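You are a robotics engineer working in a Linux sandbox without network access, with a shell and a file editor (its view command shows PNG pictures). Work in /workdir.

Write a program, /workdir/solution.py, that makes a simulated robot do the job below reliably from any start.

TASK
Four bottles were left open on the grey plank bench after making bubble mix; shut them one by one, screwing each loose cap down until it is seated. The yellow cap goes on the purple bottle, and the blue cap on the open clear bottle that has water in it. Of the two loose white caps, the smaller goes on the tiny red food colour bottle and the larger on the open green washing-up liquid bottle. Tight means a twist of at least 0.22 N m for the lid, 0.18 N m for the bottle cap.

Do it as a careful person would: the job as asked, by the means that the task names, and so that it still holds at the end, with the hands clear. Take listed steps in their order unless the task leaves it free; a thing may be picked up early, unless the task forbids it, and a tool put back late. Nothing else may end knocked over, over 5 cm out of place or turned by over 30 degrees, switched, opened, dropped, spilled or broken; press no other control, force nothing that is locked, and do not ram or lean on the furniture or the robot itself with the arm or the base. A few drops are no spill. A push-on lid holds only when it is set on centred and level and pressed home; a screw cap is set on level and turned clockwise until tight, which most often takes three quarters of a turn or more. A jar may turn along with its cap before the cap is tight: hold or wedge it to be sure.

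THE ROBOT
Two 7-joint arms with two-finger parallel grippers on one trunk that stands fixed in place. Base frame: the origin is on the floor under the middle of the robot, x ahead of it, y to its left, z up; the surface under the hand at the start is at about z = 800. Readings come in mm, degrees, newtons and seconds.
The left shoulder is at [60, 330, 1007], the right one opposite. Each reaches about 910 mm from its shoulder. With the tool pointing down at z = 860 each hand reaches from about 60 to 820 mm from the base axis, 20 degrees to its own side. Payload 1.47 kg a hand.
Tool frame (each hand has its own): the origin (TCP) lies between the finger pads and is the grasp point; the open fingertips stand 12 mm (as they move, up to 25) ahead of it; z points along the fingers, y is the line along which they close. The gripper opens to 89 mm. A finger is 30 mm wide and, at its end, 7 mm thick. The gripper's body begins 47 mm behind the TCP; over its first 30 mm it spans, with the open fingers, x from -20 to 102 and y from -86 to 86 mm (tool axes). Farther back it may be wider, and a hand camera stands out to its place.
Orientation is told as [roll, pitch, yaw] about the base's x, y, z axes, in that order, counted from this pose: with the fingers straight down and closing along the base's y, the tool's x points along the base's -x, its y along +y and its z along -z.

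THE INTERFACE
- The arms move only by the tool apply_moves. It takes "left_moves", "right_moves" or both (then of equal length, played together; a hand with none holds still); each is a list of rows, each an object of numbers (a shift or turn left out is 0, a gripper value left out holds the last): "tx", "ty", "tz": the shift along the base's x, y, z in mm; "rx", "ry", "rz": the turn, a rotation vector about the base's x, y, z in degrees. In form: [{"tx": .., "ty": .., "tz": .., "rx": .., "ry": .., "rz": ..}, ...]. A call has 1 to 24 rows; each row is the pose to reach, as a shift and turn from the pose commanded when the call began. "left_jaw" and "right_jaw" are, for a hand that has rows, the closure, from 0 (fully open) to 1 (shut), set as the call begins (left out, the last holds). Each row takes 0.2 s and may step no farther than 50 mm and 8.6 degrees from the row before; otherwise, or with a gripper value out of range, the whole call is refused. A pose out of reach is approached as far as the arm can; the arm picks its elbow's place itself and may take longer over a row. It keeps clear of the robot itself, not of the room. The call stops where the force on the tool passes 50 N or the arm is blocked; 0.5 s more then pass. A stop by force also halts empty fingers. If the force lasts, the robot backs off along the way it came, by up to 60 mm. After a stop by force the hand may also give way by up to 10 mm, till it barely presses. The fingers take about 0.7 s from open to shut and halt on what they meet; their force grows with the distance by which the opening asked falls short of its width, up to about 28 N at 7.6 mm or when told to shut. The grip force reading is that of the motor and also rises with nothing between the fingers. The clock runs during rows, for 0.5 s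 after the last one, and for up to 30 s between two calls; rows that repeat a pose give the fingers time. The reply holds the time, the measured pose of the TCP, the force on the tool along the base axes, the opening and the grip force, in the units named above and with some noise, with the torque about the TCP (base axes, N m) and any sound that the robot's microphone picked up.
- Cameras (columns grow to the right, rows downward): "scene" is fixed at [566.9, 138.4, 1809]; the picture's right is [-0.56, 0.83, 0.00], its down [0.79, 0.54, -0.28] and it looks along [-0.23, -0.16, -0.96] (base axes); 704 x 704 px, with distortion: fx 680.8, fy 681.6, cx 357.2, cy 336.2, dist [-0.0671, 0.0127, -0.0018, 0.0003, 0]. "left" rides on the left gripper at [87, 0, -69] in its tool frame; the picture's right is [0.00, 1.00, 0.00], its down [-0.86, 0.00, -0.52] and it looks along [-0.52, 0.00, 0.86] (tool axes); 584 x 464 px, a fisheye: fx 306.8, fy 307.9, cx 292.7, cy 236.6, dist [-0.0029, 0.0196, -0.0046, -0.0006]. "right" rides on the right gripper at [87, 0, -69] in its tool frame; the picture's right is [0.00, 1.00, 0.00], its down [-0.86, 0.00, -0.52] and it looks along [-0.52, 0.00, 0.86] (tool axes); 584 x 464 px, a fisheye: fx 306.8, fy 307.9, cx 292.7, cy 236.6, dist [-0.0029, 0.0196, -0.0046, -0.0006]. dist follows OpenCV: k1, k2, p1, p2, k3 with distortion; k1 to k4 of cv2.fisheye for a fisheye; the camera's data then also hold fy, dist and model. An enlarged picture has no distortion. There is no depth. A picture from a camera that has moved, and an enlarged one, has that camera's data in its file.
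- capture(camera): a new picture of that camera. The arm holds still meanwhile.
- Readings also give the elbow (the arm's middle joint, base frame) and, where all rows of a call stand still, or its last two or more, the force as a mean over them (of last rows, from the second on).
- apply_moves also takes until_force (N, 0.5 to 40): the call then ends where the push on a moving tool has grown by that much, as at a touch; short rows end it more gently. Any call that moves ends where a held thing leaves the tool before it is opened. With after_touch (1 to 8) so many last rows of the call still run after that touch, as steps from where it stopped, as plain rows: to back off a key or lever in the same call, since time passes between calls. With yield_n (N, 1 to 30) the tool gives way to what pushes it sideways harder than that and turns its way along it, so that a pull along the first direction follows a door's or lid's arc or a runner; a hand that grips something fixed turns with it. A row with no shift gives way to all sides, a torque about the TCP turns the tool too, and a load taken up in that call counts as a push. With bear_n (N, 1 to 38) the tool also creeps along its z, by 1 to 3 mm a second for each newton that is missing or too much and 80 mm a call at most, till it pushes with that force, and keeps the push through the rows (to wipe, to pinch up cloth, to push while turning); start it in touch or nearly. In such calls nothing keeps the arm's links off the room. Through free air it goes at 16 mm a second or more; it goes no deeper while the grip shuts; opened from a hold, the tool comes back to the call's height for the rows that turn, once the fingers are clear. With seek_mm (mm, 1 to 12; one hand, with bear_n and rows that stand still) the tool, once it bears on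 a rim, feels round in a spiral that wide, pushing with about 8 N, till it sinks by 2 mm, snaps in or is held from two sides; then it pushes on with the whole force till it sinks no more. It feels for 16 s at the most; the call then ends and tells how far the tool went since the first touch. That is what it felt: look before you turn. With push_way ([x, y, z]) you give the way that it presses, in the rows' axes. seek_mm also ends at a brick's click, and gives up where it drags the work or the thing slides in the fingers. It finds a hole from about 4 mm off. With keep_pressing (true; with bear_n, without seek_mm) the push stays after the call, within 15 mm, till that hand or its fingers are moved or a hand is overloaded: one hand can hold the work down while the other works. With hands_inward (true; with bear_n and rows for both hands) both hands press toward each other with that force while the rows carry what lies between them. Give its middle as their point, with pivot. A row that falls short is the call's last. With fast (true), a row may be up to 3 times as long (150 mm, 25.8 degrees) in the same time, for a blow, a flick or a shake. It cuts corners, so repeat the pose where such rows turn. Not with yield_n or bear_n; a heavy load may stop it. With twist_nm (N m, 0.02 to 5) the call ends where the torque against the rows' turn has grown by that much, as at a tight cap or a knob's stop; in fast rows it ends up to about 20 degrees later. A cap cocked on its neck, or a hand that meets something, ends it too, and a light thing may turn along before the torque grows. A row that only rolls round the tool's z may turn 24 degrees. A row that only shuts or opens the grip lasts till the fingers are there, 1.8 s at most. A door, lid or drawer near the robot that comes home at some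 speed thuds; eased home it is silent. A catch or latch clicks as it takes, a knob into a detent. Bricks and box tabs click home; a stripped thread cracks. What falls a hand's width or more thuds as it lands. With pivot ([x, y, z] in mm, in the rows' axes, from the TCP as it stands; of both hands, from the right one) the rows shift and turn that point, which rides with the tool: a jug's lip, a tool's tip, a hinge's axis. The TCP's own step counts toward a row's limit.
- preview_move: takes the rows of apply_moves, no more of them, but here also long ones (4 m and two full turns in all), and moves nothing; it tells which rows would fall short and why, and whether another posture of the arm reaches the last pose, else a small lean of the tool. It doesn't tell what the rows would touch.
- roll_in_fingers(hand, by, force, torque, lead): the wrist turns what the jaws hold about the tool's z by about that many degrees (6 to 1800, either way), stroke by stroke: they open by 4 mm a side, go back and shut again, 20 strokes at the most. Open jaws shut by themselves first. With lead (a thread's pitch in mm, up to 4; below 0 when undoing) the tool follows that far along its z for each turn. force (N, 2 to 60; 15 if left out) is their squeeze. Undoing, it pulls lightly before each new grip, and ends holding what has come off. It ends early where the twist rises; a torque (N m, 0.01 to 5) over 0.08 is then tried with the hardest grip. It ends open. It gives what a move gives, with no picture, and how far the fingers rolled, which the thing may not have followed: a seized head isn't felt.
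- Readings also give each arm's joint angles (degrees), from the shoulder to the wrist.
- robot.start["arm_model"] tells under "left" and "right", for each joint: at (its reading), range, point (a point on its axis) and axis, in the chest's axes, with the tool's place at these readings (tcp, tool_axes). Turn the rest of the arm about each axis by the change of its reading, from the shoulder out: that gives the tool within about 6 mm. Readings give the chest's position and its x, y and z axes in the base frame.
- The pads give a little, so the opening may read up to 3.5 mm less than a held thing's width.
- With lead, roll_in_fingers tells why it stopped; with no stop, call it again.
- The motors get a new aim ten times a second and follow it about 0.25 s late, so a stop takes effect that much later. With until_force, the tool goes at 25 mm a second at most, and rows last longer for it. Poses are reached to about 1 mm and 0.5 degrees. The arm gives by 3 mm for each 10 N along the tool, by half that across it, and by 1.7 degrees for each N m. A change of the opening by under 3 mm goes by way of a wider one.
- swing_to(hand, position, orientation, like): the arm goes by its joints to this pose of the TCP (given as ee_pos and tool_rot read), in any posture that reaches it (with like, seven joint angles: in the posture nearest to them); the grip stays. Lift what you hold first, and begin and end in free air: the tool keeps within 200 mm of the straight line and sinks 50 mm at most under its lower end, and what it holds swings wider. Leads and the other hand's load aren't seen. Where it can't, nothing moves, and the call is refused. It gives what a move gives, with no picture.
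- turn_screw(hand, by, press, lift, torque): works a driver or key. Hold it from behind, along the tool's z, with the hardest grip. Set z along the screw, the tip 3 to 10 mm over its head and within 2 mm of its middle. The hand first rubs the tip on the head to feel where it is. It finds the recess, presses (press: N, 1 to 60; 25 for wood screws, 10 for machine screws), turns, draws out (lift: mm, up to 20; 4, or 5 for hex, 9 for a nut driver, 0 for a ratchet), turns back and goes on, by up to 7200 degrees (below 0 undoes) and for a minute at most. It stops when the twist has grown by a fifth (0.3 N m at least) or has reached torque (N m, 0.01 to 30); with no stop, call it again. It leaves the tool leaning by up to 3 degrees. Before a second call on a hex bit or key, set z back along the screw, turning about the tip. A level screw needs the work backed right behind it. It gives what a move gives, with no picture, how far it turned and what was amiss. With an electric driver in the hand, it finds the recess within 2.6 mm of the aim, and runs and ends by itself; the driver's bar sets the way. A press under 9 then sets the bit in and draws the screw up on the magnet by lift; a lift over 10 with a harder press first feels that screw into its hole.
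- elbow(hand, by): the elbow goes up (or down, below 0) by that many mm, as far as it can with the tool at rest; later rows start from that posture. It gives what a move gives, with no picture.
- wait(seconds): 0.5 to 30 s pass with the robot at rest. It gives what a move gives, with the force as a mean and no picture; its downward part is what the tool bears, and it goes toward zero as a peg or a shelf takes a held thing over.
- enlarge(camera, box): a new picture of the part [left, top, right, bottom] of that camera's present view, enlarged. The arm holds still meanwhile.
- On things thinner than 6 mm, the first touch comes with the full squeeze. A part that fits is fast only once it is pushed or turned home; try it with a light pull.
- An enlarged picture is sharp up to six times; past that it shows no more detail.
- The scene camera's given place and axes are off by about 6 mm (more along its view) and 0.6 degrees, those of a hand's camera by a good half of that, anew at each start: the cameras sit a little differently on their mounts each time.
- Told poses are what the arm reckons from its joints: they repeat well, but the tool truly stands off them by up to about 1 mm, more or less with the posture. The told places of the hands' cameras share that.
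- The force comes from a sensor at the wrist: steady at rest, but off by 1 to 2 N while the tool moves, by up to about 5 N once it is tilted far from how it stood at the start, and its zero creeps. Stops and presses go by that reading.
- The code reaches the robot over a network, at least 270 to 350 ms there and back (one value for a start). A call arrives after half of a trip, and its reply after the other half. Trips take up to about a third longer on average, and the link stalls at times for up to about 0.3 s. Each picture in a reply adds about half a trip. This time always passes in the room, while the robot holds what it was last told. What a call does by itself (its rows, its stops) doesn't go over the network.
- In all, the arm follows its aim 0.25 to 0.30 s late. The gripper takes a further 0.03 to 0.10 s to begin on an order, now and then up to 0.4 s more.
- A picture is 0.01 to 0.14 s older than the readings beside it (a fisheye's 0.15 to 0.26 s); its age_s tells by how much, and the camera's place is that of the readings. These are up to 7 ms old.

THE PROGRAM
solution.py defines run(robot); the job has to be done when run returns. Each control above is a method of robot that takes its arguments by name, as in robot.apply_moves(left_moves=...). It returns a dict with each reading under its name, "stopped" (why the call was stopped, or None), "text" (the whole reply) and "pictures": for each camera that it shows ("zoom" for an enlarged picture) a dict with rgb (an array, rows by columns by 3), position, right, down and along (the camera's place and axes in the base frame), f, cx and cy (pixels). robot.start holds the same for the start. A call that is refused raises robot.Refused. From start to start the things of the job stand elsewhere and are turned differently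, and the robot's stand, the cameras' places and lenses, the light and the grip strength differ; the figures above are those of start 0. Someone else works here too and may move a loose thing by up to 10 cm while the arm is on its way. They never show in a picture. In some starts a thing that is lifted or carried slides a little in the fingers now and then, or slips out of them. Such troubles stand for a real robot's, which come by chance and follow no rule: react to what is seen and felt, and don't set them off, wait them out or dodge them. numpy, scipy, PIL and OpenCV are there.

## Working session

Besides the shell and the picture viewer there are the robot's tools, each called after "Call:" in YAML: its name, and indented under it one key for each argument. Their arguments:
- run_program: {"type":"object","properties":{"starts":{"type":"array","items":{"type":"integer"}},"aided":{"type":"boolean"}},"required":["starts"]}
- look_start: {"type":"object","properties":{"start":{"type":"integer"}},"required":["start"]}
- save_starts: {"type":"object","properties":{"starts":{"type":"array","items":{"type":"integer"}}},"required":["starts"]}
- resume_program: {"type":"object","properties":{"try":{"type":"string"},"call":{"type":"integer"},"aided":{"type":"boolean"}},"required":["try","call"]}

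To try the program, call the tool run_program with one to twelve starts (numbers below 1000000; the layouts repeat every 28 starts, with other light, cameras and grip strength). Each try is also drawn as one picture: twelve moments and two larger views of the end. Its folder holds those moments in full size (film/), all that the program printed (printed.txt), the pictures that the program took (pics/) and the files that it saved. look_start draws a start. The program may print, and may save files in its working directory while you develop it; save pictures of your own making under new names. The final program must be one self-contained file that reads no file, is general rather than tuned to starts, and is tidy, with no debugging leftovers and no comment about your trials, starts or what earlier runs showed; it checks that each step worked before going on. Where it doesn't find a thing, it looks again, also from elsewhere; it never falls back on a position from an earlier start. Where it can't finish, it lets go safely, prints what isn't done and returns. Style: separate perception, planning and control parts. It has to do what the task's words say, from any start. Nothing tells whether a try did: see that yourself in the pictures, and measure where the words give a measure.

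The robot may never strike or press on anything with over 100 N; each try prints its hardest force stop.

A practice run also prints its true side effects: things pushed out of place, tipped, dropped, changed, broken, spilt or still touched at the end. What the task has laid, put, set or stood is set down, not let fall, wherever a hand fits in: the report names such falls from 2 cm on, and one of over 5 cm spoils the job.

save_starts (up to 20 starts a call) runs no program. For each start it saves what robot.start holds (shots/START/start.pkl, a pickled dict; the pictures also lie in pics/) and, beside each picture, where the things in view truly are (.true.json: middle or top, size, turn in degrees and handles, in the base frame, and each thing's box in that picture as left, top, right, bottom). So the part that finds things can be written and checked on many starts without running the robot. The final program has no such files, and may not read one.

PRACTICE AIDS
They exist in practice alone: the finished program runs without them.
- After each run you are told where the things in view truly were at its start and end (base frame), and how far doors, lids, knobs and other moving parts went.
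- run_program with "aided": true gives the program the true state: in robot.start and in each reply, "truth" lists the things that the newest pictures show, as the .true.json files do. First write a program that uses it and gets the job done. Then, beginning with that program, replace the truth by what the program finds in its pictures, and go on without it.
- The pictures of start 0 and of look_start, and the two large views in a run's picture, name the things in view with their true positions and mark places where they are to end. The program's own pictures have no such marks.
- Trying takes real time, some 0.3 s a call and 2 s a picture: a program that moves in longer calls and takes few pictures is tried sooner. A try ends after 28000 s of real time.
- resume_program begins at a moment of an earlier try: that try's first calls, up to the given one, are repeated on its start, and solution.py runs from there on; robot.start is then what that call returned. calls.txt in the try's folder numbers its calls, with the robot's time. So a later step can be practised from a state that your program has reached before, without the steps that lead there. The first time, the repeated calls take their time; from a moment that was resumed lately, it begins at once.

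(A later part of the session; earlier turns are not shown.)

```bash
cd /workdir && cat src/e_job.py
```

```text
# ======================================================================================
# Control: keeping track of the things
# ======================================================================================


class Lookout:
    """Knows where the things stand, and takes the looks that keep this up to date."""

    def __init__(self, link, planner, hands):
        self.eyes, self.planner, self.hands = Eyes(link), planner, hands
        self.places = {}          # the bottles, and the caps that lie on the bench
        self.capped = set()       # the bottles that have their cap on, tight or not
        self.carried = None       # the cap that is in a hand

    def looks(self, thing):
        return looks_of(thing, thing in self.capped)

    def wanted(self):
        """The things that should be on the bench."""
        return BOTTLES + tuple(b.cap for b in BOTTLES if b not in self.capped and b.cap != self.carried)

    def visible(self, picture, thing):
        """Whether a picture should show the thing if it stands where it did."""
        looks, eye = self.looks(thing), picture.pose[0]
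        point = at(self.places[thing], looks.top)
        if not picture.shows(point, 25.0) or np.linalg.norm((point - eye)[:2]) > 1.3 * (eye - point)[2]:
            return False
        arms = np.vstack([hand.body for hand in self.hands.values()])
        others = [c for t, xy in self.places.items() if t != thing for c in columns_of(t, xy)]
        return in_sight(eye, point, looks.circles[0][1], arms, np.array(others))

    def survey(self):
        """Find everything, and learn how the cameras sit by seeing the same things with each of them."""
        wide, groups = self.eyes.picture("scene"), {}
        for thing in self.wanted():
            sighting = self.eyes.search(wide, self.looks(thing), *BENCH_AREA)
            if sighting:
                groups[thing], self.places[thing] = [sighting], sighting.xy
        note("survey", [(t.name[:3], round(g[0].score, 2)) for t, g in groups.items()])
        marks = [thing for thing in groups if thing.colour != "clear"]
        for hand in self.hands.values() if marks else ():
            shoulder = hand.arm.shoulder[:2]
            out = np.mean(sorted((self.places[t] - shoulder for t in marks), key=np.linalg.norm)[:4], 0)
            xy = shoulder + out * np.clip(np.linalg.norm(out), 420.0, 600.0) / np.linalg.norm(out)
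            for twist in (-110.0, 0.0, 110.0):
                hand.face(at(xy, 1020.0), hand.arm.bearing(xy) + twist)
                picture = self.eyes.picture(hand.side)
                for thing in marks:
                    if self.visible(picture, thing):
                        sighting = self.eyes.spot(picture, self.looks(thing), self.places[thing], 30.0)
                        groups[thing] += [sighting] if sighting else []
            hand.face(self.planner.rest(hand.side), 0.0)
        self.eyes.rig.learn(groups.values())
        for thing, group in groups.items():
            self.places[thing] = group[0].xy
            note(thing.name, len(group), self.places[thing], np.std([s.xy for s in group], 0), thing)
        note(self.eyes.rig.mounts)

    def check(self, *cameras):
        """Look whether the things still stand where they did; returns those that do not."""
        gone, unchecked = [], list(self.places)
        for camera in cameras:
            wide = self.eyes.picture(camera) if unchecked else None
            for thing in [thing for thing in unchecked if self.visible(wide, thing)]:
                unchecked.remove(thing)
                if not self.eyes.confirms(wide, self.looks(thing), self.places[thing]):
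                    gone.append(thing)
                    note("gone", camera, thing.name, self.places[thing], thing)
        return gone

    def make_sure(self, *cameras):
        gone = self.check(*cameras)
        if gone:
            last = self.places.pop(gone[0])
            raise Setback(f"the {gone[0].name} is no longer at {np.round(last)}")

    def sight(self, hand, thing, within):
        """Measure a thing's place closely with a hand's camera."""
        xy, looks = self.places[thing], self.looks(thing)
        close = self.eyes.close_up(self.eyes.picture(hand.side), at(xy, looks.top))
        sighting = self.eyes.spot(close, looks, xy, within)
        note("sight", thing.name, sighting and (sighting.xy, round(sighting.score, 2)), xy, thing)
        if not sighting:
            del self.places[thing]
            raise Setback(f"the {hand.side} camera does not show the {thing.name} where it was")
        return sighting

    def update(self):
        """With both arms at rest: find again whatever is missing or was moved."""
        for thing in self.check("scene"):
            del self.places[thing]
        if not self.search("scene", *BENCH_AREA):
            for hand, xy in self.viewpoints():
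                hand.face(at(xy, SWING_Z), hand.arm.bearing(xy))
                done = self.search(hand.side, xy, np.array([190.0, 230.0]))
                hand.face(self.planner.rest(hand.side), 0.0)
                if done:
                    break
        if self.places:
            self.planner.learn(self.places)

    def viewpoints(self):
        for out in (400.0, 600.0):
            for hand in self.hands.values():
                for bearing in (-30.0, 10.0):
                    yield hand, (hand.arm.shoulder + out * direction(bearing * np.sign(hand.arm.shoulder[1])))[:2]

    def search(self, camera, middle, half):
        """Look for the missing things in a box; returns whether none is missing any more."""
        missing = [thing for thing in self.wanted() if thing not in self.places]
        wide = self.eyes.picture(camera) if missing else None
        for thing in missing:
            sighting = self.eyes.search(wide, self.looks(thing), middle, half)
            note("search", camera, thing.name, sighting and (sighting.xy, round(sighting.score, 2)), thing)
            if sighting:
                self.places[thing] = sighting.xy
        return all(thing in self.places for thing in missing)

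    def cap_offset(self, hand, cap):
        """How far the middle of a held cap lies from the tool's axis."""
        position = hand.position
        looks = cap_looks(cap, position[2] - CAP_GRIP, 0.3)
        close = self.eyes.close_up(self.eyes.picture(hand.side), at(position, looks.top), 35.0)
        score, xy = find_near(close, looks, position[:2], 8.0)
        note("held", round(score, 2), (at(xy, 0) - at(position, 0)) @ hand.axes, position, hand.opening, cap)
        return xy - position[:2]


# ======================================================================================
# Control: the job
# ======================================================================================

PITCH = 3.0               # lead of the threads
TWIST_MARGIN = 0.08       # twist beyond the least that counts as tight, N m
PATIENCE = 6              # setbacks after which a bottle is given up


class Job:
    def __init__(self, robot):
        self.link = Link(robot)
        self.planner = Planner(robot.start)
        self.hands = {side: Hand(self.link, side, self.planner.arms[side]) for side in SIDES}
        self.lookout = Lookout(self.link, self.planner, self.hands)
        self.places = self.lookout.places
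        self.tight = set()
        self.homes = {}           # where the bottles that were moved aside belong
        self.turned = dict.fromkeys(BOTTLES, 0.0)

    def park(self, hand):
        place = self.planner.rest(hand.side)
        if hand.axes[2, 2] < -0.99 and hand.aim[2] < SWING_Z + 10.0:
            hand.rise(TRAVEL_Z)
            hand.face(place, 0.0)
        else:
            hand.swing(place, tool_axes(0.0), hand.arm.pointing_down(place, 0.0))

    # ---- caps --------------------------------------------------------------------------

    @contextmanager
    def carrying(self, hand, cap):
        """Fetch a cap, if it lies on the bench; afterwards it is put down if it is still in the hand."""
        xy = self.places.get(cap)
        try:
            if xy is not None:
                self.pick_up(hand, cap)
            yield
        finally:
            hand.rise(TRAVEL_Z)
            if self.lookout.carried and abs(hand.opening - 2 * cap.radius) < 5.0:
                hand.face(self.planner.waiting_place(hand.side), 0.0)
                self.lookout.update()
                self.put_down(hand, cap, self.planner.spot_for(cap, self.places, xy, [hand.side]))
            self.lookout.carried = None
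            self.park(hand)

    def pick_up(self, hand, cap):
        pick, xy = self.planner.pick(hand.side, cap, self.places), self.places[cap]
        hand.face(at(xy, TRAVEL_Z), pick.heading, opening=pick.opening)
        self.lookout.make_sure("scene", hand.side)
        hand.go(at(xy, cap.top + 42.0))
        xy = self.lookout.sight(hand, cap, 8.0).xy
        hand.go(at(xy, cap.top + CAP_GRIP), step=15.0)
        del self.places[cap]
        if abs(hand.open_to(0.0) - 2 * cap.radius) > 3.5:
            hand.open_to(pick.opening)
            raise Setback(f"the fingers missed the {cap.name}")
        self.lookout.carried = cap
        note("picked", hand.position, hand.opening, cap)
        hand.rise(TRAVEL_Z)
        note("lifted", hand.position, hand.opening, cap)

    def put_down(self, hand, cap, xy):
        pick = self.planner.pick(hand.side, cap, {**self.places, cap: xy})
        hand.face(at(xy, TRAVEL_Z), pick.heading)
        hand.go(at(xy, cap.top + CAP_GRIP + 16.0))
        hand.touch_down(at(xy, cap.top + CAP_GRIP - 4.0), 3.0)
        hand.open_to(pick.opening)
        self.lookout.carried, self.places[cap] = None, xy
        note("put down", hand.position, cap)
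        hand.rise(TRAVEL_Z)

    # ---- bottles -----------------------------------------------------------------------

    @contextmanager
    def holding(self, plan):
        """Take hold of a bottle from the side; afterwards let go of it and withdraw."""
        hand, grip, bottle = self.hands[plan.holder], plan.grip, plan.grip.bottle
        xy, inside = self.places[bottle], False
        try:
            hand.swing(grip.overhead(xy), grip.axes, plan.posture)
            self.lookout.make_sure("scene", hand.side)
            low = grip.stand_off(xy)
            hand.go(at(low, max(low[2], bottle.top - 10.0)), grip.axes, opening=grip.opening)
            xy = self.places[bottle] = self.lookout.sight(hand, bottle, 8.0).xy
            hand.go(grip.stand_off(xy))
            self.lookout.make_sure("scene")
            inside = True
            hand.go(grip.position(xy), step=12.0)
            self.squeeze(hand, bottle)
            yield hand
        finally:
            if inside:
                xy = (hand.aim + grip.depth * grip.axes[:, 2])[:2]
                if hand.aim[2] > grip.position(xy)[2] + 2.0:
                    hand.go(grip.position(xy), step=3.0)
                hand.open_to(grip.opening)
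                hand.go(grip.stand_off(xy), step=15.0)
                self.places[bottle] = xy
            hand.rise(SWING_Z)
            self.park(hand)

    def squeeze(self, hand, bottle):
        width = hand.open_to(bottle.squeeze)
        note("holding", width, hand.reading("finger_force"), hand.reading("wrist_force"), bottle)
        if abs(width - (2 * bottle.radius - 2.0)) > 3.5:
            raise Setback(f"the fingers do not feel the {bottle.name}")

    def carry(self, hand, grip, route):
        """Carry a held bottle just above the bench, stand it down and let it settle."""
        if len(route) < 2:
            return
        shift = self.places[grip.bottle] - route[0]
        for xy in [route[0] + shift, *route[1:]]:
            hand.go(grip.position(xy) + CARRY_LIFT * UP, step=14.0, settle=0)
            note("carry", hand.position, hand.opening, grip.bottle)
        hand.go(grip.position(route[-1]), step=3.0)
        self.places[grip.bottle] = route[-1]
        hand.open_to(2 * grip.bottle.radius + 8.0)

    def move_bottle(self, plan):
        with self.holding(plan) as hand:
            self.carry(hand, plan.grip, plan.route)

    # ---- screwing ----------------------------------------------------------------------

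    def set_on(self, hand, bottle, stroke):
        """Bring the held cap over the mouth and lower it until it is round the neck."""
        xy, cap, sightings = self.places[bottle], bottle.cap, []
        hand.face(at(xy, max(TRAVEL_Z, bottle.top + LOOK_RISE)), stroke[1])
        for heading in stroke[::-1]:
            hand.face(at(xy, bottle.top + LOOK_RISE), heading)
            sightings.append(self.lookout.sight(hand, bottle, 12.0))
        self.lookout.eyes.rig.learn([sightings])
        note("neck", [s.xy for s in sightings])
        xy = self.places[bottle] = sightings[-1].xy
        goal = xy - self.lookout.cap_offset(hand, cap)
        rim = bottle.top + cap.height + CAP_GRIP
        hand.go(at(goal, rim + 6.0))
        for _ in range(10):
            free, before = hand.torque, hand.position
            hand.touch_down(at(goal, bottle.top + CAP_GRIP), 3.0)
            note("contact", before[:2] - goal, hand.position - at(goal, bottle.top), hand.reading("wrist_force"), cap, bottle)
            if hand.position[2] < rim - 3.0:
                self.lookout.carried = None
                self.lookout.capped.add(bottle)
                return
            hand.shift(-2.0 * UP)
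            lever = np.cross(UP, hand.torque - free)[:2]
            note("rim", 100 * lever, hand.reading("wrist_force"))
            goal = goal + 1.2 * lever / max(np.linalg.norm(lever), 1e-6)
            hand.shift(5.0 * UP, settle=0)
            hand.go(at(goal, hand.aim[2]))
        raise Setback(f"the {cap.name} does not go over the neck")

    def regrip(self, hand, bottle, heading, z):
        """Take the cap anew; returns what the wrist reads with no twist on it."""
        hand.open_to(2 * bottle.cap.radius + 10.0)
        hand.face(at(self.places[bottle], z), heading)
        zero = hand.torque[2]
        if abs(hand.open_to(0.0) - 2 * bottle.cap.radius) > 3.5:
            raise Setback(f"the fingers do not feel the {bottle.cap.name} on its bottle")
        return zero

    def tighten(self, hand, bottle, stroke, zero):
        """Turn the cap stroke by stroke, and in small steps once it resists, until it is tight."""
        goal, twist, strained = bottle.tight + TWIST_MARGIN, 0.0, 0.0
        resists = False
        while twist < goal:
            if self.turned[bottle] > 1100.0 or strained > 60.0:
                raise Setback(f"the {bottle.cap.name} does not get tight")
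            before = hand.heading
            room = before - stroke[1]
            if room < 6.0:
                zero = self.regrip(hand, bottle, stroke[0], hand.position[2])
                twist = 0.0
                note("regrip", hand.opening, hand.reading("wrist_force"), zero)
                continue
            if resists:
                step = float(np.clip((goal - twist) / 0.04, 2.0, 6.0))
                hand.shift(np.zeros(3), -step * UP)
                strained += step
            elif self.turned[bottle] == 0.0:
                resists = hand.shift(np.zeros(3), -min(room, 170.0) * UP, settle=0, twist_nm=0.08, bear_n=4.0)
            else:
                room = min(room, 170.0)
                resists = hand.shift(-PITCH * room / 360.0 * UP, -room * UP, settle=0, twist_nm=0.08)
            self.turned[bottle] += before - hand.heading
            twist = hand.torque[2] - zero
            resists = resists or twist > 0.06
            note("turn", round(self.turned[bottle]), round(twist, 2), bool(resists), round(hand.position[2] - bottle.top, 1), hand.reading("wrist_force"), round(self.hands[other(hand.side)].torque[2], 2), bottle.cap, bottle)
        self.tight.add(bottle)

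    def screw_on(self, hand, bottle, stroke):
        try:
            if self.lookout.carried:
                zero = hand.torque[2]
                self.set_on(hand, bottle, stroke)
            else:
                hand.face(at(self.places[bottle], max(TRAVEL_Z, bottle.top + LOOK_RISE)), stroke[0])
                self.places[bottle] = self.lookout.sight(hand, bottle, 12.0).xy
                zero = self.regrip(hand, bottle, stroke[0], bottle.top + SEAT_RISE + CAP_GRIP)
            self.tighten(hand, bottle, stroke, zero)
        finally:
            if not self.lookout.carried:
                hand.open_to(2 * bottle.cap.radius + 14.0)
            hand.rise(bottle.top + 50.0)
            if bottle in self.tight:
                sighting = self.lookout.sight(hand, bottle, 8.0)
                note("seated", at(sighting.xy - self.places[bottle], 0) @ hand.axes)
            hand.rise(TRAVEL_Z)
            hand.face(self.planner.waiting_place(hand.side), 0.0)

    # ---- the order of the work ---------------------------------------------------------

    def advance(self, bottle):
        """Shut a bottle, or take a step that makes this possible."""
        cap = bottle.cap
        self.lookout.update()
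        for thing in (bottle, cap):
            if thing in self.lookout.wanted() and thing not in self.places:
                raise Setback(f"the {thing.name} is not found")
        plan = self.planner.capping(bottle, self.places)
        if plan is None:
            plan = self.planner.making_room(bottle, self.places)
            if plan is None:
                raise Setback(f"there is no room to work on the {bottle.name}")
            note("PLAN room", plan.grip.bottle.name, plan.holder, plan.grip.heading, np.array(plan.route).ravel())
            self.homes.setdefault(plan.grip.bottle, plan.route[0])
            return self.move_bottle(plan)
        note("PLAN", bottle.name, plan.holder, plan.grip.heading, np.array(plan.route).ravel(), np.array(plan.stroke))
        capper = self.hands[other(plan.holder)]
        if cap in self.places and not self.planner.pick(capper.side, cap, self.places):
            xy = self.planner.spot_for(cap, self.places, self.places[cap], SIDES)
            if xy is None:
                raise Setback(f"there is no place to hand the {cap.name} over")
            with self.carrying(self.hands[plan.holder], cap):
                return self.put_down(self.hands[plan.holder], cap, xy)
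        self.homes.setdefault(bottle, plan.route[0]) if len(plan.route) > 1 else None
        with self.carrying(capper, cap):
            capper.face(self.planner.waiting_place(capper.side), 0.0)
            with self.holding(plan) as holder:
                if len(plan.route) > 1:
                    self.carry(holder, plan.grip, plan.route)
                    self.squeeze(holder, bottle)
                self.screw_on(capper, bottle, plan.stroke)
                self.carry(holder, plan.grip, plan.route[::-1])

    def put_back(self):
        for _ in range(2 * len(BOTTLES)):
            self.lookout.update()
            strays = [bottle for bottle, home in self.homes.items()
                      if bottle in self.places and np.linalg.norm(self.places[bottle] - home) > 35.0]
            plans = (self.planner.putting_back(bottle, self.places, self.homes[bottle]) for bottle in strays)
            plan = next(filter(None, plans), None)
            if plan is None:
                return
            note("PLAN back", plan.grip.bottle.name, plan.holder, plan.grip.heading, np.array(plan.route).ravel())
            try:
                self.move_bottle(plan)
            except Setback as setback:
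                print(f"Setback: {setback}.")

    def work(self):
        for hand in self.hands.values():
            self.park(hand)
        self.lookout.survey()
        setbacks = dict.fromkeys(BOTTLES, 0)
        for _ in range(40):
            left = [bottle for bottle in BOTTLES if bottle not in self.tight and setbacks[bottle] < PATIENCE]
            if not left:
                break
            bottle = min(left, key=lambda bottle: setbacks[bottle] // 3)
            try:
                self.advance(bottle)
            except Setback as setback:
                print(f"Setback: {setback}.")
                note("state", bottle, bottle.cap)
                setbacks[bottle] += 1
                if sum(setbacks.values()) > 5:
                    return
        self.put_back()


def run(robot):
    job = Job(robot)
    job.work()
    print("tight:", [b.name for b in job.tight])
```

```bash
cd /workdir && cat dev/load.py dev/plan_test.py dev/mock.py dev/mp.py dev/truth.py; nproc
```

```text
import sys,time,pickle,json; sys.path.insert(0,'/workdir/dev')
from truth import *
import glob
exec(''.join(open(f).read() for f in sorted(glob.glob('/workdir/src/[a-e]_*.py'))))
KEY={'purple':BOTTLES[0],'clear':BOTTLES[1],'red':BOTTLES[2],'green':BOTTLES[3],'yellow':CAPS[0],'blue':CAPS[1],'small':CAPS[2],'large':CAPS[3]}
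def places_of(s):
    t=truth(s); P={KEY[k]:np.array(v['centre'][:2]) for k,v in t.items()}
    P.setdefault(CAPS[2],P[CAPS[1]]+[0,290]); P.setdefault(CAPS[3],P[CAPS[1]]+[0,430]); return P
def zero(): return {c:np.zeros(6) for c in ('scene','left','right')}
np.set_printoptions(precision=2,suppress=True,linewidth=200)
def load_pic(path,mounts=None,camera=None):
    d=json.load(open(path+'.json')); d={k:(np.array(v) if isinstance(v,list) else v) for k,v in d.items()}
    d['rgb']=np.ascontiguousarray(cv2.imread(path+'.png')[...,::-1])
    return Picture(camera or path.split('_')[-1].replace('zoom','scene'),d,mounts or zero())
exec(open('/workdir/dev/load.py').read())
def clutter_of(P):
    b=P[CAPS[1]]
    return [(b[0]+x,b[1]+y,r,800+h) for x,y,r,h in [(370,10,72,46),(330,-130,50,14),(220,-320,60,32),(335,630,33,170),(215,730,32,24),(510,480,35,200)]]
def nudge(P,rng,C):
    while True:
        t=(BOTTLES+CAPS)[rng.integers(8)]; xy=P[t]+rng.uniform(50,100)*direction(rng.uniform(0,360))[:2]
        if xy[0]>P[CAPS[1]][0]-40 and all(np.linalg.norm(xy-q)>t.radius+u.radius+25 for u,q in P.items() if u!=t) and all(np.hypot(*(xy-c[:2]))>c[2]+t.radius+25 for c in C): return t,xy
def sim(pl,P,C):
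    out=[]; todo=list(BOTTLES); pl.known=np.zeros((0,2)); pl.front=None; pl.learn(P); home={}
    while todo:
        for b in todo:
            t=time.time(); p=pl.capping(b,P)
            if p is None: out.append(f'-{b.colour}'); continue
            rel=''
            if not pl.pick(other(p.holder),b.cap,P):
                xy=pl.spot_for(b.cap,P,P[b.cap],SIDES); rel='REL%.0f'%np.linalg.norm(xy-P[b.cap]) if xy is not None else 'NOSPOT'
            g=min(gap_to_columns(p.grip.swept(p.route[0]),np.array(C)),*[gap_to_columns(p.grip.loaded(q),np.array(C)) for q in waypoints(p.route,20.)],gap_to_columns(p.body,np.array(C)))
            out.append(f"{b.colour[0]} {p.holder[0].upper()}{p.grip.heading:4.0f} mv{np.linalg.norm(np.diff(p.route,axis=0),axis=1).sum():4.0f} st{p.stroke[0]-p.stroke[1]:4.0f} {rel:6s} {'CL%.0f'%g if g<25 else ''}")
            del P[b.cap]; todo.remove(b); break
        else:
            for b in todo:
                t=time.time(); p=pl.making_room(b,P)
                if p: break
            else: out.append(f'STUCK {time.time()-t:.0f}s'); break
            n=p.grip.bottle; home.setdefault(n,P[n]); P[n]=p.route[-1]
            out.append(f"ROOM {n.colour} {p.holder[0].upper()}{p.grip.heading:4.0f} {p.route[-1]-p.route[0]} {time.time()-t:.0f}s")
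    for n,h in home.items():
        p=pl.putting_back(n,P,h); out.append(f"BACK {p.holder[0].upper()}{p.grip.heading:4.0f} {np.linalg.norm(p.route[-1]-h):.0f}" if p else 'NOBACK')
    return ' | '.join(out)
if __name__=='__main__':
  np.set_printoptions(precision=0)
  pl=Planner(start(0))
  for s in eval(sys.argv[1]):
    P=places_of(s%28); C=clutter_of(P); m=''
    if s>=28:
        t,xy=nudge(P,np.random.default_rng(s),C); P[t]=xy; m=t.name
    print(s,m,sim(pl,P,C),flush=True)
exec(open('/workdir/dev/plan_test.py').read().split("if __name__")[0])
import copy
class Mock:
    class Refused(Exception): pass
    def __init__(s,n,trouble=0.0):
        s.rng=np.random.default_rng(n); s.trouble=trouble
        s.start=start(n%28); s.P=places_of(n%28); s.P0=dict(s.P); s.C=clutter_of(s.P)
        s.arms={k:Arm(s.start,k) for k in SIDES}
        s.pos={k:np.array(s.start[k+'_ee_pos']) for k in SIDES}
        s.ax={k:Rotation.from_euler('xyz',s.start[k+'_tool_rot'],degrees=True).as_matrix()@LEVEL for k in SIDES}
        s.q={k:np.array(s.start[k+'_joint angles']) for k in SIDES}
        s.w={k:89. for k in SIDES}; s.held={k:None for k in SIDES}; s.tq={k:np.zeros(3) for k in SIDES}
        s.on={}; s.t=0; s.n=0; s.nudged=False; s.bias=s.rng.normal(0,0.8,2); s.wind=0
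    def reply(s,stopped=None):
        r={'t':s.t,'stopped':stopped}; s.n+=1
        for k in SIDES:
            r.update({k+'_ee_pos':s.pos[k]+s.rng.normal(0,.3,3),k+'_tool_rot':Rotation.from_matrix(s.ax[k]@LEVEL.T).as_euler('xyz',degrees=True),k+'_width':s.w[k],k+'_finger_force':0,k+'_wrist_force':np.zeros(3),k+'_ft_torque':s.tq[k].copy(),k+'_joint angles':s.q[k]})
        return r
    def ik(s,k):
        q,ok=s.arms[k].inverse(s.pos[k],s.ax[k],s.q[k]); s.q[k]=q[0]
        if not ok[0]: print('   mock: hard to reach',k,s.pos[k])
    def swing_to(s,hand,position,orientation,like):
        s.pos[hand]=np.array(position); s.ax[hand]=Rotation.from_euler('xyz',orientation,degrees=True).as_matrix()@LEVEL; s.q[hand]=np.array(like); s.t+=3.5; s.ik(hand); return s.reply()
    def apply_moves(s,**a):
        k='left' if 'left_moves' in a else 'right'; rows=np.array([[r[x] for x in ROW_KEYS] for r in a[k+'_moves']])
        d=np.diff(np.vstack([np.zeros(6),rows]),axis=0); m=3 if a.get('fast') else 1
        assert len(rows)<=24 and np.linalg.norm(d[:,:3],axis=1).max()<=50*m and np.linalg.norm(d[:,3:],axis=1).max()<=8.6*m,(rows,a)
        s.t+=0.2*len(rows)+0.9
        if k+'_jaw' in a:
            want=89*(1-a[k+'_jaw']); s.w[k]=want; s.held[k]=None; s.tq[k][:]=0
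            for t in BOTTLES+CAPS:
                b=BOTTLES[CAPS.index(t)] if t in CAPS else t
                c=at(s.P[b],b.top+17) if t in CAPS and b in s.on else at(s.P[t],s.pos[k][2] if t in BOTTLES and s.ax[k][2,2]>-.5 else 829) if t in s.P else at(s.pos[k],s.pos[k][2]) if False else None
                if c is not None and np.linalg.norm(c-s.pos[k])<16 and want<2*t.radius: s.held[k]=t; s.w[k]=2*t.radius-1.5; s.off=c-s.pos[k]
            for t in CAPS:
                if t not in s.P and BOTTLES[CAPS.index(t)] not in s.on and s.capper==k:
                    if want>2*t.radius:
                        s.P[t]=s.pos[k][:2].copy()
                        if s.pos[k][2]>835: print('   mock: DROPPED',t.name,s.pos[k])
                    else: s.held[k]=t; s.w[k]=2*t.radius-1.5
            if s.held[k] in CAPS: s.P.pop(s.held[k],None); s.capper=k
        p0,a0=s.pos[k].copy(),s.ax[k].copy(); last=0; stopped=None
        fine=np.vstack([np.linspace(u,v,6)[1:] for u,v in zip(np.vstack([np.zeros(6),rows]),rows)])
        for r in fine:
            s.pos[k]=p0+r[:3]; s.ax[k]=Rotation.from_rotvec(r[3:],degrees=True).as_matrix()@a0; h=s.held[k]
            if h in BOTTLES: s.P[h]=(s.pos[k]+s.off)[:2]
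            if h in CAPS:
                b=BOTTLES[CAPS.index(h)]; e=s.P[b]-s.pos[k][:2]-s.bias; s.tq[k][:2]=0
                if b in s.on:
                    s.on[b]+=last-r[5]; last=r[5]; s.tq[k][2]=np.clip((s.on[b]-280)*.025,0,.42)
                    if a.get('twist_nm') and s.tq[k][2]>a['twist_nm']: stopped='twist'; break
                elif np.linalg.norm(e)<15 and s.pos[k][2]<b.top+h.height+13:
                    if np.linalg.norm(e)>1:
                        s.tq[k][:2]=np.cross(at(e/np.linalg.norm(e),0)*.013,6*UP)[:2]
                        if a.get('until_force'): stopped='touch'; break
                    elif s.pos[k][2]<b.top+19: s.on[b]=0.; stopped='touch'; break
                elif s.pos[k][2]<h.top+13 and a.get('until_force'): stopped='touch'; break
                elif s.pos[k][2]>900 and s.rng.random()<s.trouble*.004:
                    s.P[h]=np.array([max(s.pos[k][0],s.P0[CAPS[0]][0]),s.pos[k][1]]); s.held[k]=None; s.w[k]=0; stopped='the held thing left the tool'; print('   mock: slip',s.P[h]); break
            if not s.nudged and s.rng.random()<s.trouble*.003 and h is None and s.pos[k][2]>950:
                Q={**s.P0,**s.P}; t,xy=nudge(Q,s.rng,s.C)
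                if t in s.P and t not in s.held.values(): s.P[t]=xy; s.nudged=True; print('   mock: nudged',t.name,xy)
            cols=[c for t,xy in s.P.items() if t!=h and not (h in CAPS and t==b) for c in columns_of(t,xy)]+s.C
            g=gap_to_columns(placed(hand_shape(s.w[k]),s.pos[k],s.ax[k]),np.array(cols))
            if g<-4 and not getattr(s,'warned',0)==s.n: s.warned=s.n; print('   mock: COLLISION',k,s.pos[k],round(float(g)))
        s.ik(k); return s.reply(stopped)
    def capture(s,camera):
        d=dict(s.start['pictures'][camera]); s.t+=.4
        if camera!='scene':
            A=s.ax[camera]; d.update(position=s.pos[camera]+A@[87,0,-69],right=A@[0,1,0],down=A@[-.857,0,-.515],along=A@[-.515,0,.857])
        return {'pictures':{camera:d}}
    def enlarge(s,camera,box): return {'pictures':{'zoom':s.capture(camera)['pictures'][camera]}}
def peaks(picture,looks,middle,half,scale,count=1):
    for t in BOTTLES+CAPS:
        if t in M.P and looks.circles==looks_of(t,t in M.on).circles and (np.abs(M.P[t]-middle)<=half).all(): return [(.9,M.P[t]+M.rng.normal(0,.2,2))]
    for k,t in M.held.items():
        if t in CAPS and np.linalg.norm(M.pos[k][:2]-middle)<3: return [(.9,M.pos[k][:2].copy())]
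    return [(0.,middle)]
if len(sys.argv)>3: note=lambda *w: print('  ',*[x for x in w if not isinstance(x,(Cap,Bottle))])
for n in eval(sys.argv[1]):
    M=Mock(n,float(sys.argv[2])); print('==',n); run(M)
    print('  time',round(M.t),'calls',M.n,{b.colour:(round(M.on.get(b,-1)),round(np.linalg.norm(M.P[b]-M.P0[b]))) for b in BOTTLES},flush=True)
import pickle,sys,cv2,numpy as np
# usage: mp.py dir ncols size names...
d,nc,sz=sys.argv[1],int(sys.argv[2]),int(sys.argv[3])
ims=[]
for n in sys.argv[4:]:
    im=cv2.imread(f'{d}/{n}')[...,::-1] if n.endswith('.png') else pickle.load(open(f'{d}/{n}.pkl','rb'))['rgb']
    k=sz/max(im.shape[:2]); im=cv2.resize(np.ascontiguousarray(im),None,fx=k,fy=k,interpolation=cv2.INTER_AREA)
    o=np.zeros((sz,sz,3),np.uint8); o[:im.shape[0],:im.shape[1]]=im[:sz,:sz]; cv2.putText(o,n,(5,15),0,0.5,(255,255,0)); ims.append(o)
while len(ims)%nc: ims.append(ims[0]*0)
cv2.imwrite('/workdir/dev/o.png',np.vstack([np.hstack(ims[i:i+nc]) for i in range(0,len(ims),nc)])[...,::-1])
import json,pickle
NAMES={'food colour bottle':'red','washing-up liquid bottle':'green','empty plastic bottle':'clear','bubble mix bottle':'purple'}
def parse(things):
    out={}
    for t in things:
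        if t['name'] in NAMES: out[NAMES[t['name']]]=t
        elif t['name']=='bottle cap': out['blue']=t
        elif t['name']=='lid': out[{36:'yellow',24:'small',32:'large'}[round(min(t['size'][:2]))]]=t
    return out
def truth(s):
    o={}
    for c in ['scene','left','right']:
        o.update(parse(json.load(open(f'/workdir/shots/{s}/pics/000_{c}.true.json'))['things']))
    return o
def start(s): return pickle.load(open(f'/workdir/shots/{s}/start.pkl','rb'))
if __name__=='__main__':
    import numpy as np
    for s in range(28):
        t=truth(s)
        print(s,'caps',t['blue']['centre'][:2],*[f"{k} {int(t[k]['centre'][0])},{int(t[k]['centre'][1])} r={min(np.hypot(t[k]['centre'][0]-60,t[k]['centre'][1]-y) for y in (330,-330)):.0f} |" for k in ['purple','clear','green','red']])
2
```

```bash
cd /workdir && ls runs/018_start1 runs/018_start1/pics | head -80; cut -c1-260 runs/018_start1/printed.txt | head -150
```

```text
runs/018_start1:
calls.txt
film
film.png
pics
printed.txt
solution.py

runs/018_start1/pics:
000_left.json
000_left.png
000_right.json
000_right.png
000_scene.json
000_scene.png
005_scene.json
005_scene.png
006_zoom.json
006_zoom.png
007_zoom.json
007_zoom.png
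008_zoom.json
008_zoom.png
009_zoom.json
009_zoom.png
010_zoom.json
010_zoom.png
012_zoom.json
012_zoom.png
013_zoom.json
013_zoom.png
014_zoom.json
014_zoom.png
017_left.json
017_left.png
019_left.json
019_left.png
022_left.json
022_left.png
026_right.json
026_right.png
028_right.json
028_right.png
031_right.json
031_right.png
033_scene.json
033_scene.png
035_scene.json
035_scene.png
036_right.json
036_right.png
038_right.json
038_right.png
039_zoom.json
039_zoom.png
047_scene.json
047_scene.png
048_left.json
048_left.png
050_left.json
050_left.png
051_zoom.json
051_zoom.png
054_scene.json
054_scene.png
060_right.json
060_right.png
061_zoom.json
061_zoom.png
065_right.json
065_right.png
066_zoom.json
066_zoom.png
067_right.json
067_right.png
068_zoom.json
068_zoom.png
094_right.json
094_right.png
095_zoom.json
[12 7s] survey [('pur', 0.82), ('cle', 0.71), ('red', 0.96), ('gre', 0.85), ('yel', 0.89), ('blu', 0.89), ('sma', 0.93), ('lar', 0.9)]
[26 41s] purple bottle 2 [ 588.6 -241.9] [0. 0.1] <pur [ 588. -241.  866.] y66.0 t0>
[26 41s] clear bottle 1 [672.5 -26.9] [0. 0.] <cle [672. -27. 892.] y94.0 t0>
[26 41s] red bottle 5 [486.5 114.9] [0.2 0.2] <red [487. 115. 836.] y9.0 t0>
[26 41s] green bottle 1 [577.2 -10.7] [0. 0.] <gre [577. -11. 881.] y-81.0 t0>
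[26 41s] yellow cap 7 [439.7 -90.8] [0.2 0.2] <yel [440. -90. 808.] y-90.0 t0>
[26 41s] blue cap 5 [ 440. -231.1] [0.2 0.1] <blu [ 440. -230.  807.] y-90.0 t0>
[26 41s] small white cap 6 [439.4 59.6] [0.4 0.2] <whi [440.  60. 808.] y-90.0 t0>
[26 41s] large white cap 4 [439.3 199.9] [0.1 0.1] <whi [440. 200. 808.] y-90.0 t0>
[26 41s] {'scene': ([-7. , -1.2, -0.4, -0.5, -0.6, 0. ]), 'left': ([ 0.4, 1.2, 1.9, 0.1, 0.6, -0.1]), 'right': ([ 0. , 3.7, -5. , -0.1, 0. , 0. ])}
[27 41s] PLAN purple bottle left -30.0 [ 588.6 -241.9] [ 99.4 -80.6]
[33 48s] sight yellow cap (([439.3, -91.3]), 0.86) [439.7 -90.8] <yel [440. -90. 808.] y-90.0 t0>
[35 53s] picked [439.7 -91.2 829.2] 35.5 <yel [440. -90. 808.] y-90.0 t0>
[36 55s] lifted [ 439.2 -91.2 1044.6] 35.5 <yel [ 440.  -90. 1024.] y-90.0 t0>
[43 65s] sight purple bottle (([ 586.8, -241. ]), 0.71) [ 588.6 -241.9] <pur [ 588. -241.  866.] y66.0 t0>
[47 72s] holding 53.2 17.2 [-0.5 0.1 0.8] <pur [ 588. -241.  866.] y66.0 t0>
[51 76s] sight purple bottle (([ 586.9, -241.7]), 0.71) [ 586.8 -241. ] <pur [ 588. -241.  866.] y66.0 t0>
[55 81s] sight purple bottle (([ 588. , -241.3]), 0.72) [ 586.8 -241. ] <pur [ 588. -241.  866.] y66.0 t0>
[55 81s] neck [([ 587.4, -241.5]), ([ 587.5, -241.5])]
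[57 81s] held 0.47 [-1.1 -0.9 0. ] [ 587. -240.8 1015.2] 35.2 <yel [ 587. -240.  996.] y-50.0 t0>
[59 86s] contact [-0.5 0.1] [-0.2 0.1 27.1] [ 0.4 -0.4 0.8] <yel [ 588. -239.  941.] y-50.0 t0> <pur [ 588. -241.  866.] y66.0 t0>
[60 88s] rim [ -1. -12.] [ 0.1 -0.6 3.7]
[63 92s] contact [0.4 0.5] [ 0.5 -0.6 17.6] [ 0.7 -0.7 1.1] <yel [ 588. -241.  932.] y-50.0 t0> <pur [ 588. -241.  867.] y66.0 t0>
[64 98s] turn 170 0.04 False 16.0 [-1.3 0.9 3.5] 0.01 <yel [ 588. -242.  930.] y140.0 t0> <pur [ 588. -242.  867.] y66.0 t0>
[65 100s] turn 180 0.03 False 15.9 [-0.7 1.3 2.9] -0.01 <yel [ 588. -242.  930.] y129.0 t0> <pur [ 588. -242.  867.] y66.0 t0>
[69 107s] regrip 35.2 [ 0.7 -0.4 0.5] 0.0
[70 110s] turn 247 -0.15 True 14.0 [0.9 0. 0.1] 0.18 <yel [ 588. -241.  929.] y62.0 t0> <pur [ 588. -241.  867.] y67.0 t0>
[71 112s] turn 253 0.2 True 14.0 [ 0.3 -0.1 0.2] -0.17 <yel [ 588. -241.  929.] y57.0 t0> <pur [ 588. -241.  866.] y66.0 t0>
[72 113s] turn 256 0.24 True 14.0 [ 0.4 -0.4 0.3] -0.21 <yel [ 588. -241.  929.] y55.0 t0> <pur [ 588. -241.  866.] y66.0 t0>
[73 114s] turn 258 0.28 True 13.9 [ 0.5 -0.9 0.2] -0.22 <yel [ 588. -241.  929.] y52.0 t0> <pur [ 588. -241.  867.] y66.0 t0>
[74 116s] turn 260 0.3 True 13.9 [ 0.2 -0.5 0.3] -0.26 <yel [ 588. -241.  929.] y50.0 t0> <pur [ 588. -241.  867.] y66.0 t0>
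[78 118s] sight purple bottle (([ 586.7, -241.6]), 0.72) [ 587.5 -241.5] <pur [ 588. -241.  866.] y66.0 t0>
[78 118s] seated [-0.7 -0.2 -0. ]
[86 134s] PLAN room green bottle left 18.0 [ 577.2 -10.7 481.5 -120.6]
[92 145s] sight green bottle (([576.2, -11. ]), 0.79) [577.2 -10.7] <gre [577. -11. 881.] y-81.0 t0>
[96 152s] holding 54.8 16.4 [-1.1 -0.5 0.5] <gre [577. -10. 881.] y-81.0 t0>
[97 153s] carry [568.7 -13.3 853.5] 54.8 <gre [576. -11. 887.] y-81.0 t0>
[98 156s] carry [ 474.2 -122.7 855. ] 55.5 <gre [ 487. -119.  882.] y-76.0 t0>
[99 158s] off [-0.5 0.5 -6.5] 0.4
[100 159s] off [-0.6 0.5 -6.5] 0.4
[104 166s] off [ 1.6 -0.7 6.7] 0.4
[105 168s] off [ 1.5 -0.8 6.7] 0.4
[109 175s] PLAN clear bottle left -72.0 [672.5 -26.9 632.7 -66.1] [114.7 -65.3]
[114 182s] sight blue cap (([ 438.7, -230.6]), 0.77) [ 440. -231.1] <blu [ 440. -230.  807.] y-90.0 t0>
[116 186s] picked [ 438.7 -231.1 827.4] 30.5 <blu [ 440. -230.  807.] y-90.0 t0>
[117 188s] lifted [ 439.1 -230.8 1045.1] 30.5 <blu [ 440. -230. 1025.] y-90.0 t0>
[123 195s] sight clear bottle (([671.3, -26.7]), 0.54) [672.5 -26.9] <cle [672. -27. 892.] y94.0 t0>
[127 202s] holding 58.8 12.3 [-0.4 0.1 2.8] <cle [672. -28. 892.] y94.0 t0>
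[128 204s] carry [668.6 -18.7 852.1] 58.8 <cle [672. -27. 895.] y94.0 t0>
[129 205s] carry [630.2 -57.9 854.6] 58.5 <cle [633. -65. 894.] y96.0 t1>
[130 207s] off [-0.9 0.3 -4.9] 0.4
[131 208s] off [-0.9 0.3 -4.9] 0.4
[132 210s] off [-0.9 0.3 -4.6] 0.4
[135 215s] off [ 1.7 -1.1 10. ] 0.6
[136 216s] off [ 1.6 -1. 10. ] 0.6
[142 227s] HEARD thud
[143 228s] HEARD thud
[143 228s] STOPPED apply_moves stopped in row 1 (right hand): the held thing left the tool; the commanded pose is now the measured one
Setback: the right hand was stopped: stopped in row 1 (right hand): the held thing left the tool; the commanded pose is now the measured one.
[143 228s] state <cle [634. -67. 892.] y96.0 t0> <blu [ 512. -478. 1025.] y-115.0 t0>
[144 228s] PLAN clear bottle left -78.0 [633.6 -66.3] [114.7 -65.3]
[151 237s] sight clear bottle (([633.4, -66.8]), 0.55) [633.6 -66.3] <cle [634. -67. 892.] y96.0 t0>
[155 244s] holding 59.2 12.8 [0.1 0. 0.7] <cle [634. -68. 892.] y96.0 t0>
[159 249s] sight clear bottle (([632.6, -68. ]), 0.61) [633.4 -66.8] <cle [634. -68. 892.] y95.0 t0>
[163 254s] sight clear bottle (([633.9, -69.4]), 0.65) [633.4 -66.8] <cle [634. -68. 892.] y95.0 t0>
[163 254s] neck [([632.7, -68.1]), ([633.9, -69.3])]
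[165 254s] held 0.0 [ 8.2 -4.4 -0. ] [ 633.2 -66.8 1065.8] 0.0 <blu [ 512. -478. 1025.] y-115.0 t0>
[167 259s] contact [ 0.2 -0.3] [ 0.4 -0.5 24.6] [ 0.6 -0.2 1.1] <blu [ 512. -478. 1025.] y-115.0 t0> <cle [634. -68. 892.] y95.0 t0>
[168 260s] rim [-6. 4.] [ 0.3 -0.5 3.4]
[171 264s] contact [0. 0.2] [-0.1 0.4 24.6] [ 0.1 -0.3 0.9] <blu [ 512. -478. 1025.] y-115.0 t0> <cle [634. -68. 892.] y95.0 t0>
[172 266s] rim [3. 5.] [-0.5 -0.6 3.6]
[175 269s] contact [-0.4 -0.7] [-0.2 -0.1 24.5] [ 0.1 -0.3 0.6] <blu [ 512. -478. 1025.] y-115.0 t0> <cle [634. -68. 892.] y95.0 t0>
[176 271s] rim [1. 1.] [-0.1 -0.7 2.8]
[179 274s] contact [-0.1 -0.1] [-0.1 0.2 24.6] [ 0.1 -0.1 0.4] <blu [ 512. -478. 1025.] y-115.0 t0> <cle [634. -68. 892.] y95.0 t0>
[180 276s] rim [0. 3.] [-0.2 -0.4 2.7]
[183 280s] contact [-0.1 -0.1] [ 0.1 -0.1 24.7] [0.3 0. 0.6] <blu [ 512. -478. 1025.] y-115.0 t0> <cle [634. -68. 892.] y95.0 t0>
[184 281s] rim [-5. 1.] [-0.1 -0.2 3.1]
[187 285s] contact [0.4 0. ] [ 0.1 -0.4 24.8] [0.5 0. 0.8] <blu [ 512. -478. 1025.] y-115.0 t0> <cle [634. -68. 892.] y95.0 t0>
[188 286s] rim [-2. -3.] [ 0.1 -0.3 3.1]
[191 290s] contact [-0.3 -0.4] [-0.4 -0.2 24.7] [ 0.3 -0.1 0.9] <blu [ 512. -478. 1025.] y-115.0 t0> <cle [634. -68. 892.] y95.0 t0>
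[192 291s] rim [ 1. -4.] [-0.1 -0.3 3.3]
[195 295s] contact [ 0.2 -0.1] [ 0.1 0.3 24.7] [ 0. -0.1 1.4] <blu [ 512. -478. 1025.] y-115.0 t0> <cle [634. -68. 892.] y95.0 t0>
[196 296s] rim [-0. 0.] [ 0.1 -0.4 3.3]
[199 300s] contact [0.3 0. ] [ 0.3 0.3 24.7] [ 0.2 -0.2 0.9] <blu [ 512. -478. 1025.] y-115.0 t0> <cle [634. -68. 892.] y95.0 t0>
[200 301s] rim [-7. -2.] [ 0.4 -0.3 3.5]
[203 305s] contact [-0.8 -0.5] [-0.8 -0.5 24.7] [-0.3 -0.2 1.5] <blu [ 512. -478. 1025.] y-115.0 t0> <cle [634. -68. 892.] y95.0 t0>
[204 306s] rim [5. 0.] [-0.2 -0.4 3.3]
Setback: the blue cap does not go over the neck.
[214 324s] state <cle [634. -68. 892.] y95.0 t0> <blu [ 512. -478. 1025.] y-115.0 t0>
[216 324s] search scene blue cap None <blu [ 512. -478. 1025.] y-115.0 t0>
[218 329s] search left blue cap None <blu [ 512. -478. 1025.] y-115.0 t0>
[221 334s] search left blue cap None <blu [ 512. -478. 1025.] y-115.0 t0>
[224 339s] search right blue cap None <blu [ 512. -478. 1025.] y-115.0 t0>
[227 344s] search right blue cap None <blu [ 512. -478. 1025.] y-115.0 t0>
[230 350s] search left blue cap None <blu [ 512. -478. 1025.] y-115.0 t0>
[233 356s] search left blue cap None <blu [ 512. -478. 1025.] y-115.0 t0>
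[236 363s] search right blue cap None <blu [ 512. -478. 1025.] y-115.0 t0>
[239 370s] search right blue cap None <blu [ 512. -478. 1025.] y-115.0 t0>
Setback: the blue cap is not found.
[240 373s] state <cle [634. -68. 892.] y95.0 t0> <blu [ 512. -478. 1025.] y-115.0 t0>
[242 373s] search scene blue cap None <blu [ 512. -478. 1025.] y-115.0 t0>
[244 377s] search left blue cap None <blu [ 512. -478. 1025.] y-115.0 t0>
[247 382s] search left blue cap None <blu [ 512. -478. 1025.] y-115.0 t0>
[250 388s] search right blue cap None <blu [ 512. -478. 1025.] y-115.0 t0>
[253 393s] search right blue cap None <blu [ 512. -478. 1025.] y-115.0 t0>
[256 399s] search left blue cap None <blu [ 512. -478. 1025.] y-115.0 t0>
[259 405s] search left blue cap None <blu [ 512. -478. 1025.] y-115.0 t0>
[262 412s] search right blue cap None <blu [ 512. -478. 1025.] y-115.0 t0>
[265 419s] search right blue cap None <blu [ 512. -478. 1025.] y-115.0 t0>
[266 422s] PLAN red bottle right 30.0 [486.5 114.9] [ 73.2 -16.8]
[272 429s] sight small white cap None [439.4 59.6] <whi [440.  60. 808.] y-90.0 t0>
Setback: the left camera does not show the small white cap where it was.
[274 436s] state <red [487. 115. 836.] y9.0 t0> <whi [440.  60. 808.] y-90.0 t0>
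[276 436s] search scene blue cap None <blu [ 512. -478. 1025.] y-115.0 t0>
[277 436s] search scene small white cap (([439.5, 59.5]), 0.93) <whi [440.  60. 808.] y-90.0 t0>
[279 442s] search left blue cap None <blu [ 512. -478. 1025.] y-115.0 t0>
[282 448s] search left blue cap None <blu [ 512. -478. 1025.] y-115.0 t0>
[285 453s] search right blue cap None <blu [ 512. -478. 1025.] y-115.0 t0>
[288 458s] search right blue cap None <blu [ 512. -478. 1025.] y-115.0 t0>
[291 464s] search left blue cap None <blu [ 512. -478. 1025.] y-115.0 t0>
[294 471s] search left blue cap None <blu [ 512. -478. 1025.] y-115.0 t0>
[297 478s] search right blue cap None <blu [ 512. -478. 1025.] y-115.0 t0>
[300 484s] search right blue cap None <blu [ 512. -478. 1025.] y-115.0 t0>
[301 488s] PLAN red bottle right 30.0 [486.5 114.9] [ 73.2 -16.8]
[307 496s] sight small white cap None [439.5 59.5] <whi [440.  60. 808.] y-90.0 t0>
Setback: the left camera does not show the small white cap where it was.
[309 503s] state <red [487. 115. 836.] y9.0 t0> <whi [440.  60. 808.] y-90.0 t0>
[311 503s] search scene blue cap None <blu [ 512. -478. 1025.] y-115.0 t0>
[312 503s] search scene small white cap (([439.5, 59.5]), 0.93) <whi [440.  60. 808.] y-90.0 t0>
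[314 508s] search left blue cap None <blu [ 512. -478. 1025.] y-115.0 t0>
[317 513s] search left blue cap None <blu [ 512. -478. 1025.] y-115.0 t0>
[320 518s] search right blue cap None <blu [ 512. -478. 1025.] y-115.0 t0>
[323 524s] search right blue cap None <blu [ 512. -478. 1025.] y-115.0 t0>
[326 530s] search left blue cap None <blu [ 512. -478. 1025.] y-115.0 t0>
[329 536s] search left blue cap None <blu [ 512. -478. 1025.] y-115.0 t0>
[332 543s] search right blue cap None <blu [ 512. -478. 1025.] y-115.0 t0>
[335 549s] search right blue cap None <blu [ 512. -478. 1025.] y-115.0 t0>
[336 552s] PLAN red bottle right 30.0 [486.5 114.9] [ 73.2 -16.8]
[342 560s] sight small white cap None [439.5 59.5] <whi [440.  60. 808.] y-90.0 t0>
Setback: the left camera does not show the small white cap where it was.
[344 567s] state <red [487. 115. 836.] y9.0 t0> <whi [440.  60. 808.] y-90.0 t0>
tight: ['purple bottle']
```

```bash
cd /workdir && ls runs/018_start1/pics | grep png | tr '\n' ' '; echo; grep -n "capture\|enlarge" runs/018_start1/calls.txt | tail -50 | cut -c1-120
```

```text
000_left.png 000_right.png 000_scene.png 005_scene.png 006_zoom.png 007_zoom.png 008_zoom.png 009_zoom.png 010_zoom.png 012_zoom.png 013_zoom.png 014_zoom.png 017_left.png 019_left.png 022_left.png 026_right.png 028_right.png 031_right.png 033_scene.png 035_scene.png 036_right.png 038_right.png 039_zoom.png 047_scene.png 048_left.png 050_left.png 051_zoom.png 054_scene.png 060_right.png 061_zoom.png 065_right.png 066_zoom.png 067_right.png 068_zoom.png 094_right.png 095_zoom.png 105_scene.png 108_scene.png 109_left.png 111_left.png 112_zoom.png 114_scene.png 131_scene.png 133_scene.png 135_right.png 136_zoom.png 143_scene.png 145_left.png 146_zoom.png 148_scene.png 166_scene.png 169_scene.png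 172_scene.png 173_left.png 175_left.png 176_zoom.png 178_scene.png 183_right.png 184_zoom.png 188_right.png 189_zoom.png 190_right.png 191_zoom.png 245_scene.png 246_scene.png 248_left.png 251_left.png 254_right.png 258_right.png 261_left.png 264_left.png 268_right.png 271_right.png 273_scene.png 274_scene.png 276_left.png 279_left.png 282_right.png 285_right.png 289_left.png 292_left.png 295_right.png 299_right.png 302_scene.png 303_left.png 305_left.png 306_zoom.png 309_scene.png 310_scene.png 311_zoom.png 313_left.png 316_left.png 319_right.png 322_right.png 326_left.png 329_left.png 332_right.png 335_right.png 339_scene.png 340_left.png 342_left.png 343_zoom.png 346_scene.png 347_scene.png 348_zoom.png 350_left.png 353_left.png 356_right.png 359_right.png 362_left.png 366_left.png 369_right.png 372_right.png 375_scene.png 376_left.png 378_left.png 379_zoom.png 
224:224 339.0 s capture
227:227 344.0 s capture
230:230 349.9 s capture
233:233 356.7 s capture
236:236 363.5 s capture
239:239 370.4 s capture
241:241 373.5 s capture
242:242 374.0 s capture
244:244 377.7 s capture
247:247 382.8 s capture
250:250 387.9 s capture
253:253 393.1 s capture
256:256 398.9 s capture
259:259 405.7 s capture
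262:262 412.5 s capture
265:265 418.9 s capture
268:268 426.2 s capture
269:269 426.7 s capture
271:271 429.3 s capture
272:272 429.7 s enlarge
275:275 436.2 s capture
276:276 436.8 s capture
277:277 437.9 s enlarge
279:279 442.0 s capture
282:282 448.4 s capture
285:285 453.5 s capture
288:288 458.5 s capture
291:291 464.4 s capture
294:294 471.6 s capture
297:297 478.2 s capture
300:300 484.9 s capture
303:303 492.8 s capture
304:304 493.4 s capture
306:306 496.1 s capture
307:307 496.6 s enlarge
310:310 503.0 s capture
311:311 503.6 s capture
312:312 504.6 s enlarge
314:314 508.0 s capture
317:317 513.8 s capture
320:320 518.8 s capture
323:323 523.9 s capture
326:326 529.8 s capture
329:329 536.4 s capture
332:332 543.1 s capture
335:335 549.7 s capture
338:338 556.6 s capture
339:339 557.2 s capture
341:341 560.6 s capture
342:342 561.1 s enlarge
```

```bash
cd /workdir && python dev/mp.py runs/018_start1/pics 3 480 305_left.png 306_zoom.png 039_zoom.png 067_right.png 068_zoom.png 066_zoom.png
```

```text
(no output)
```

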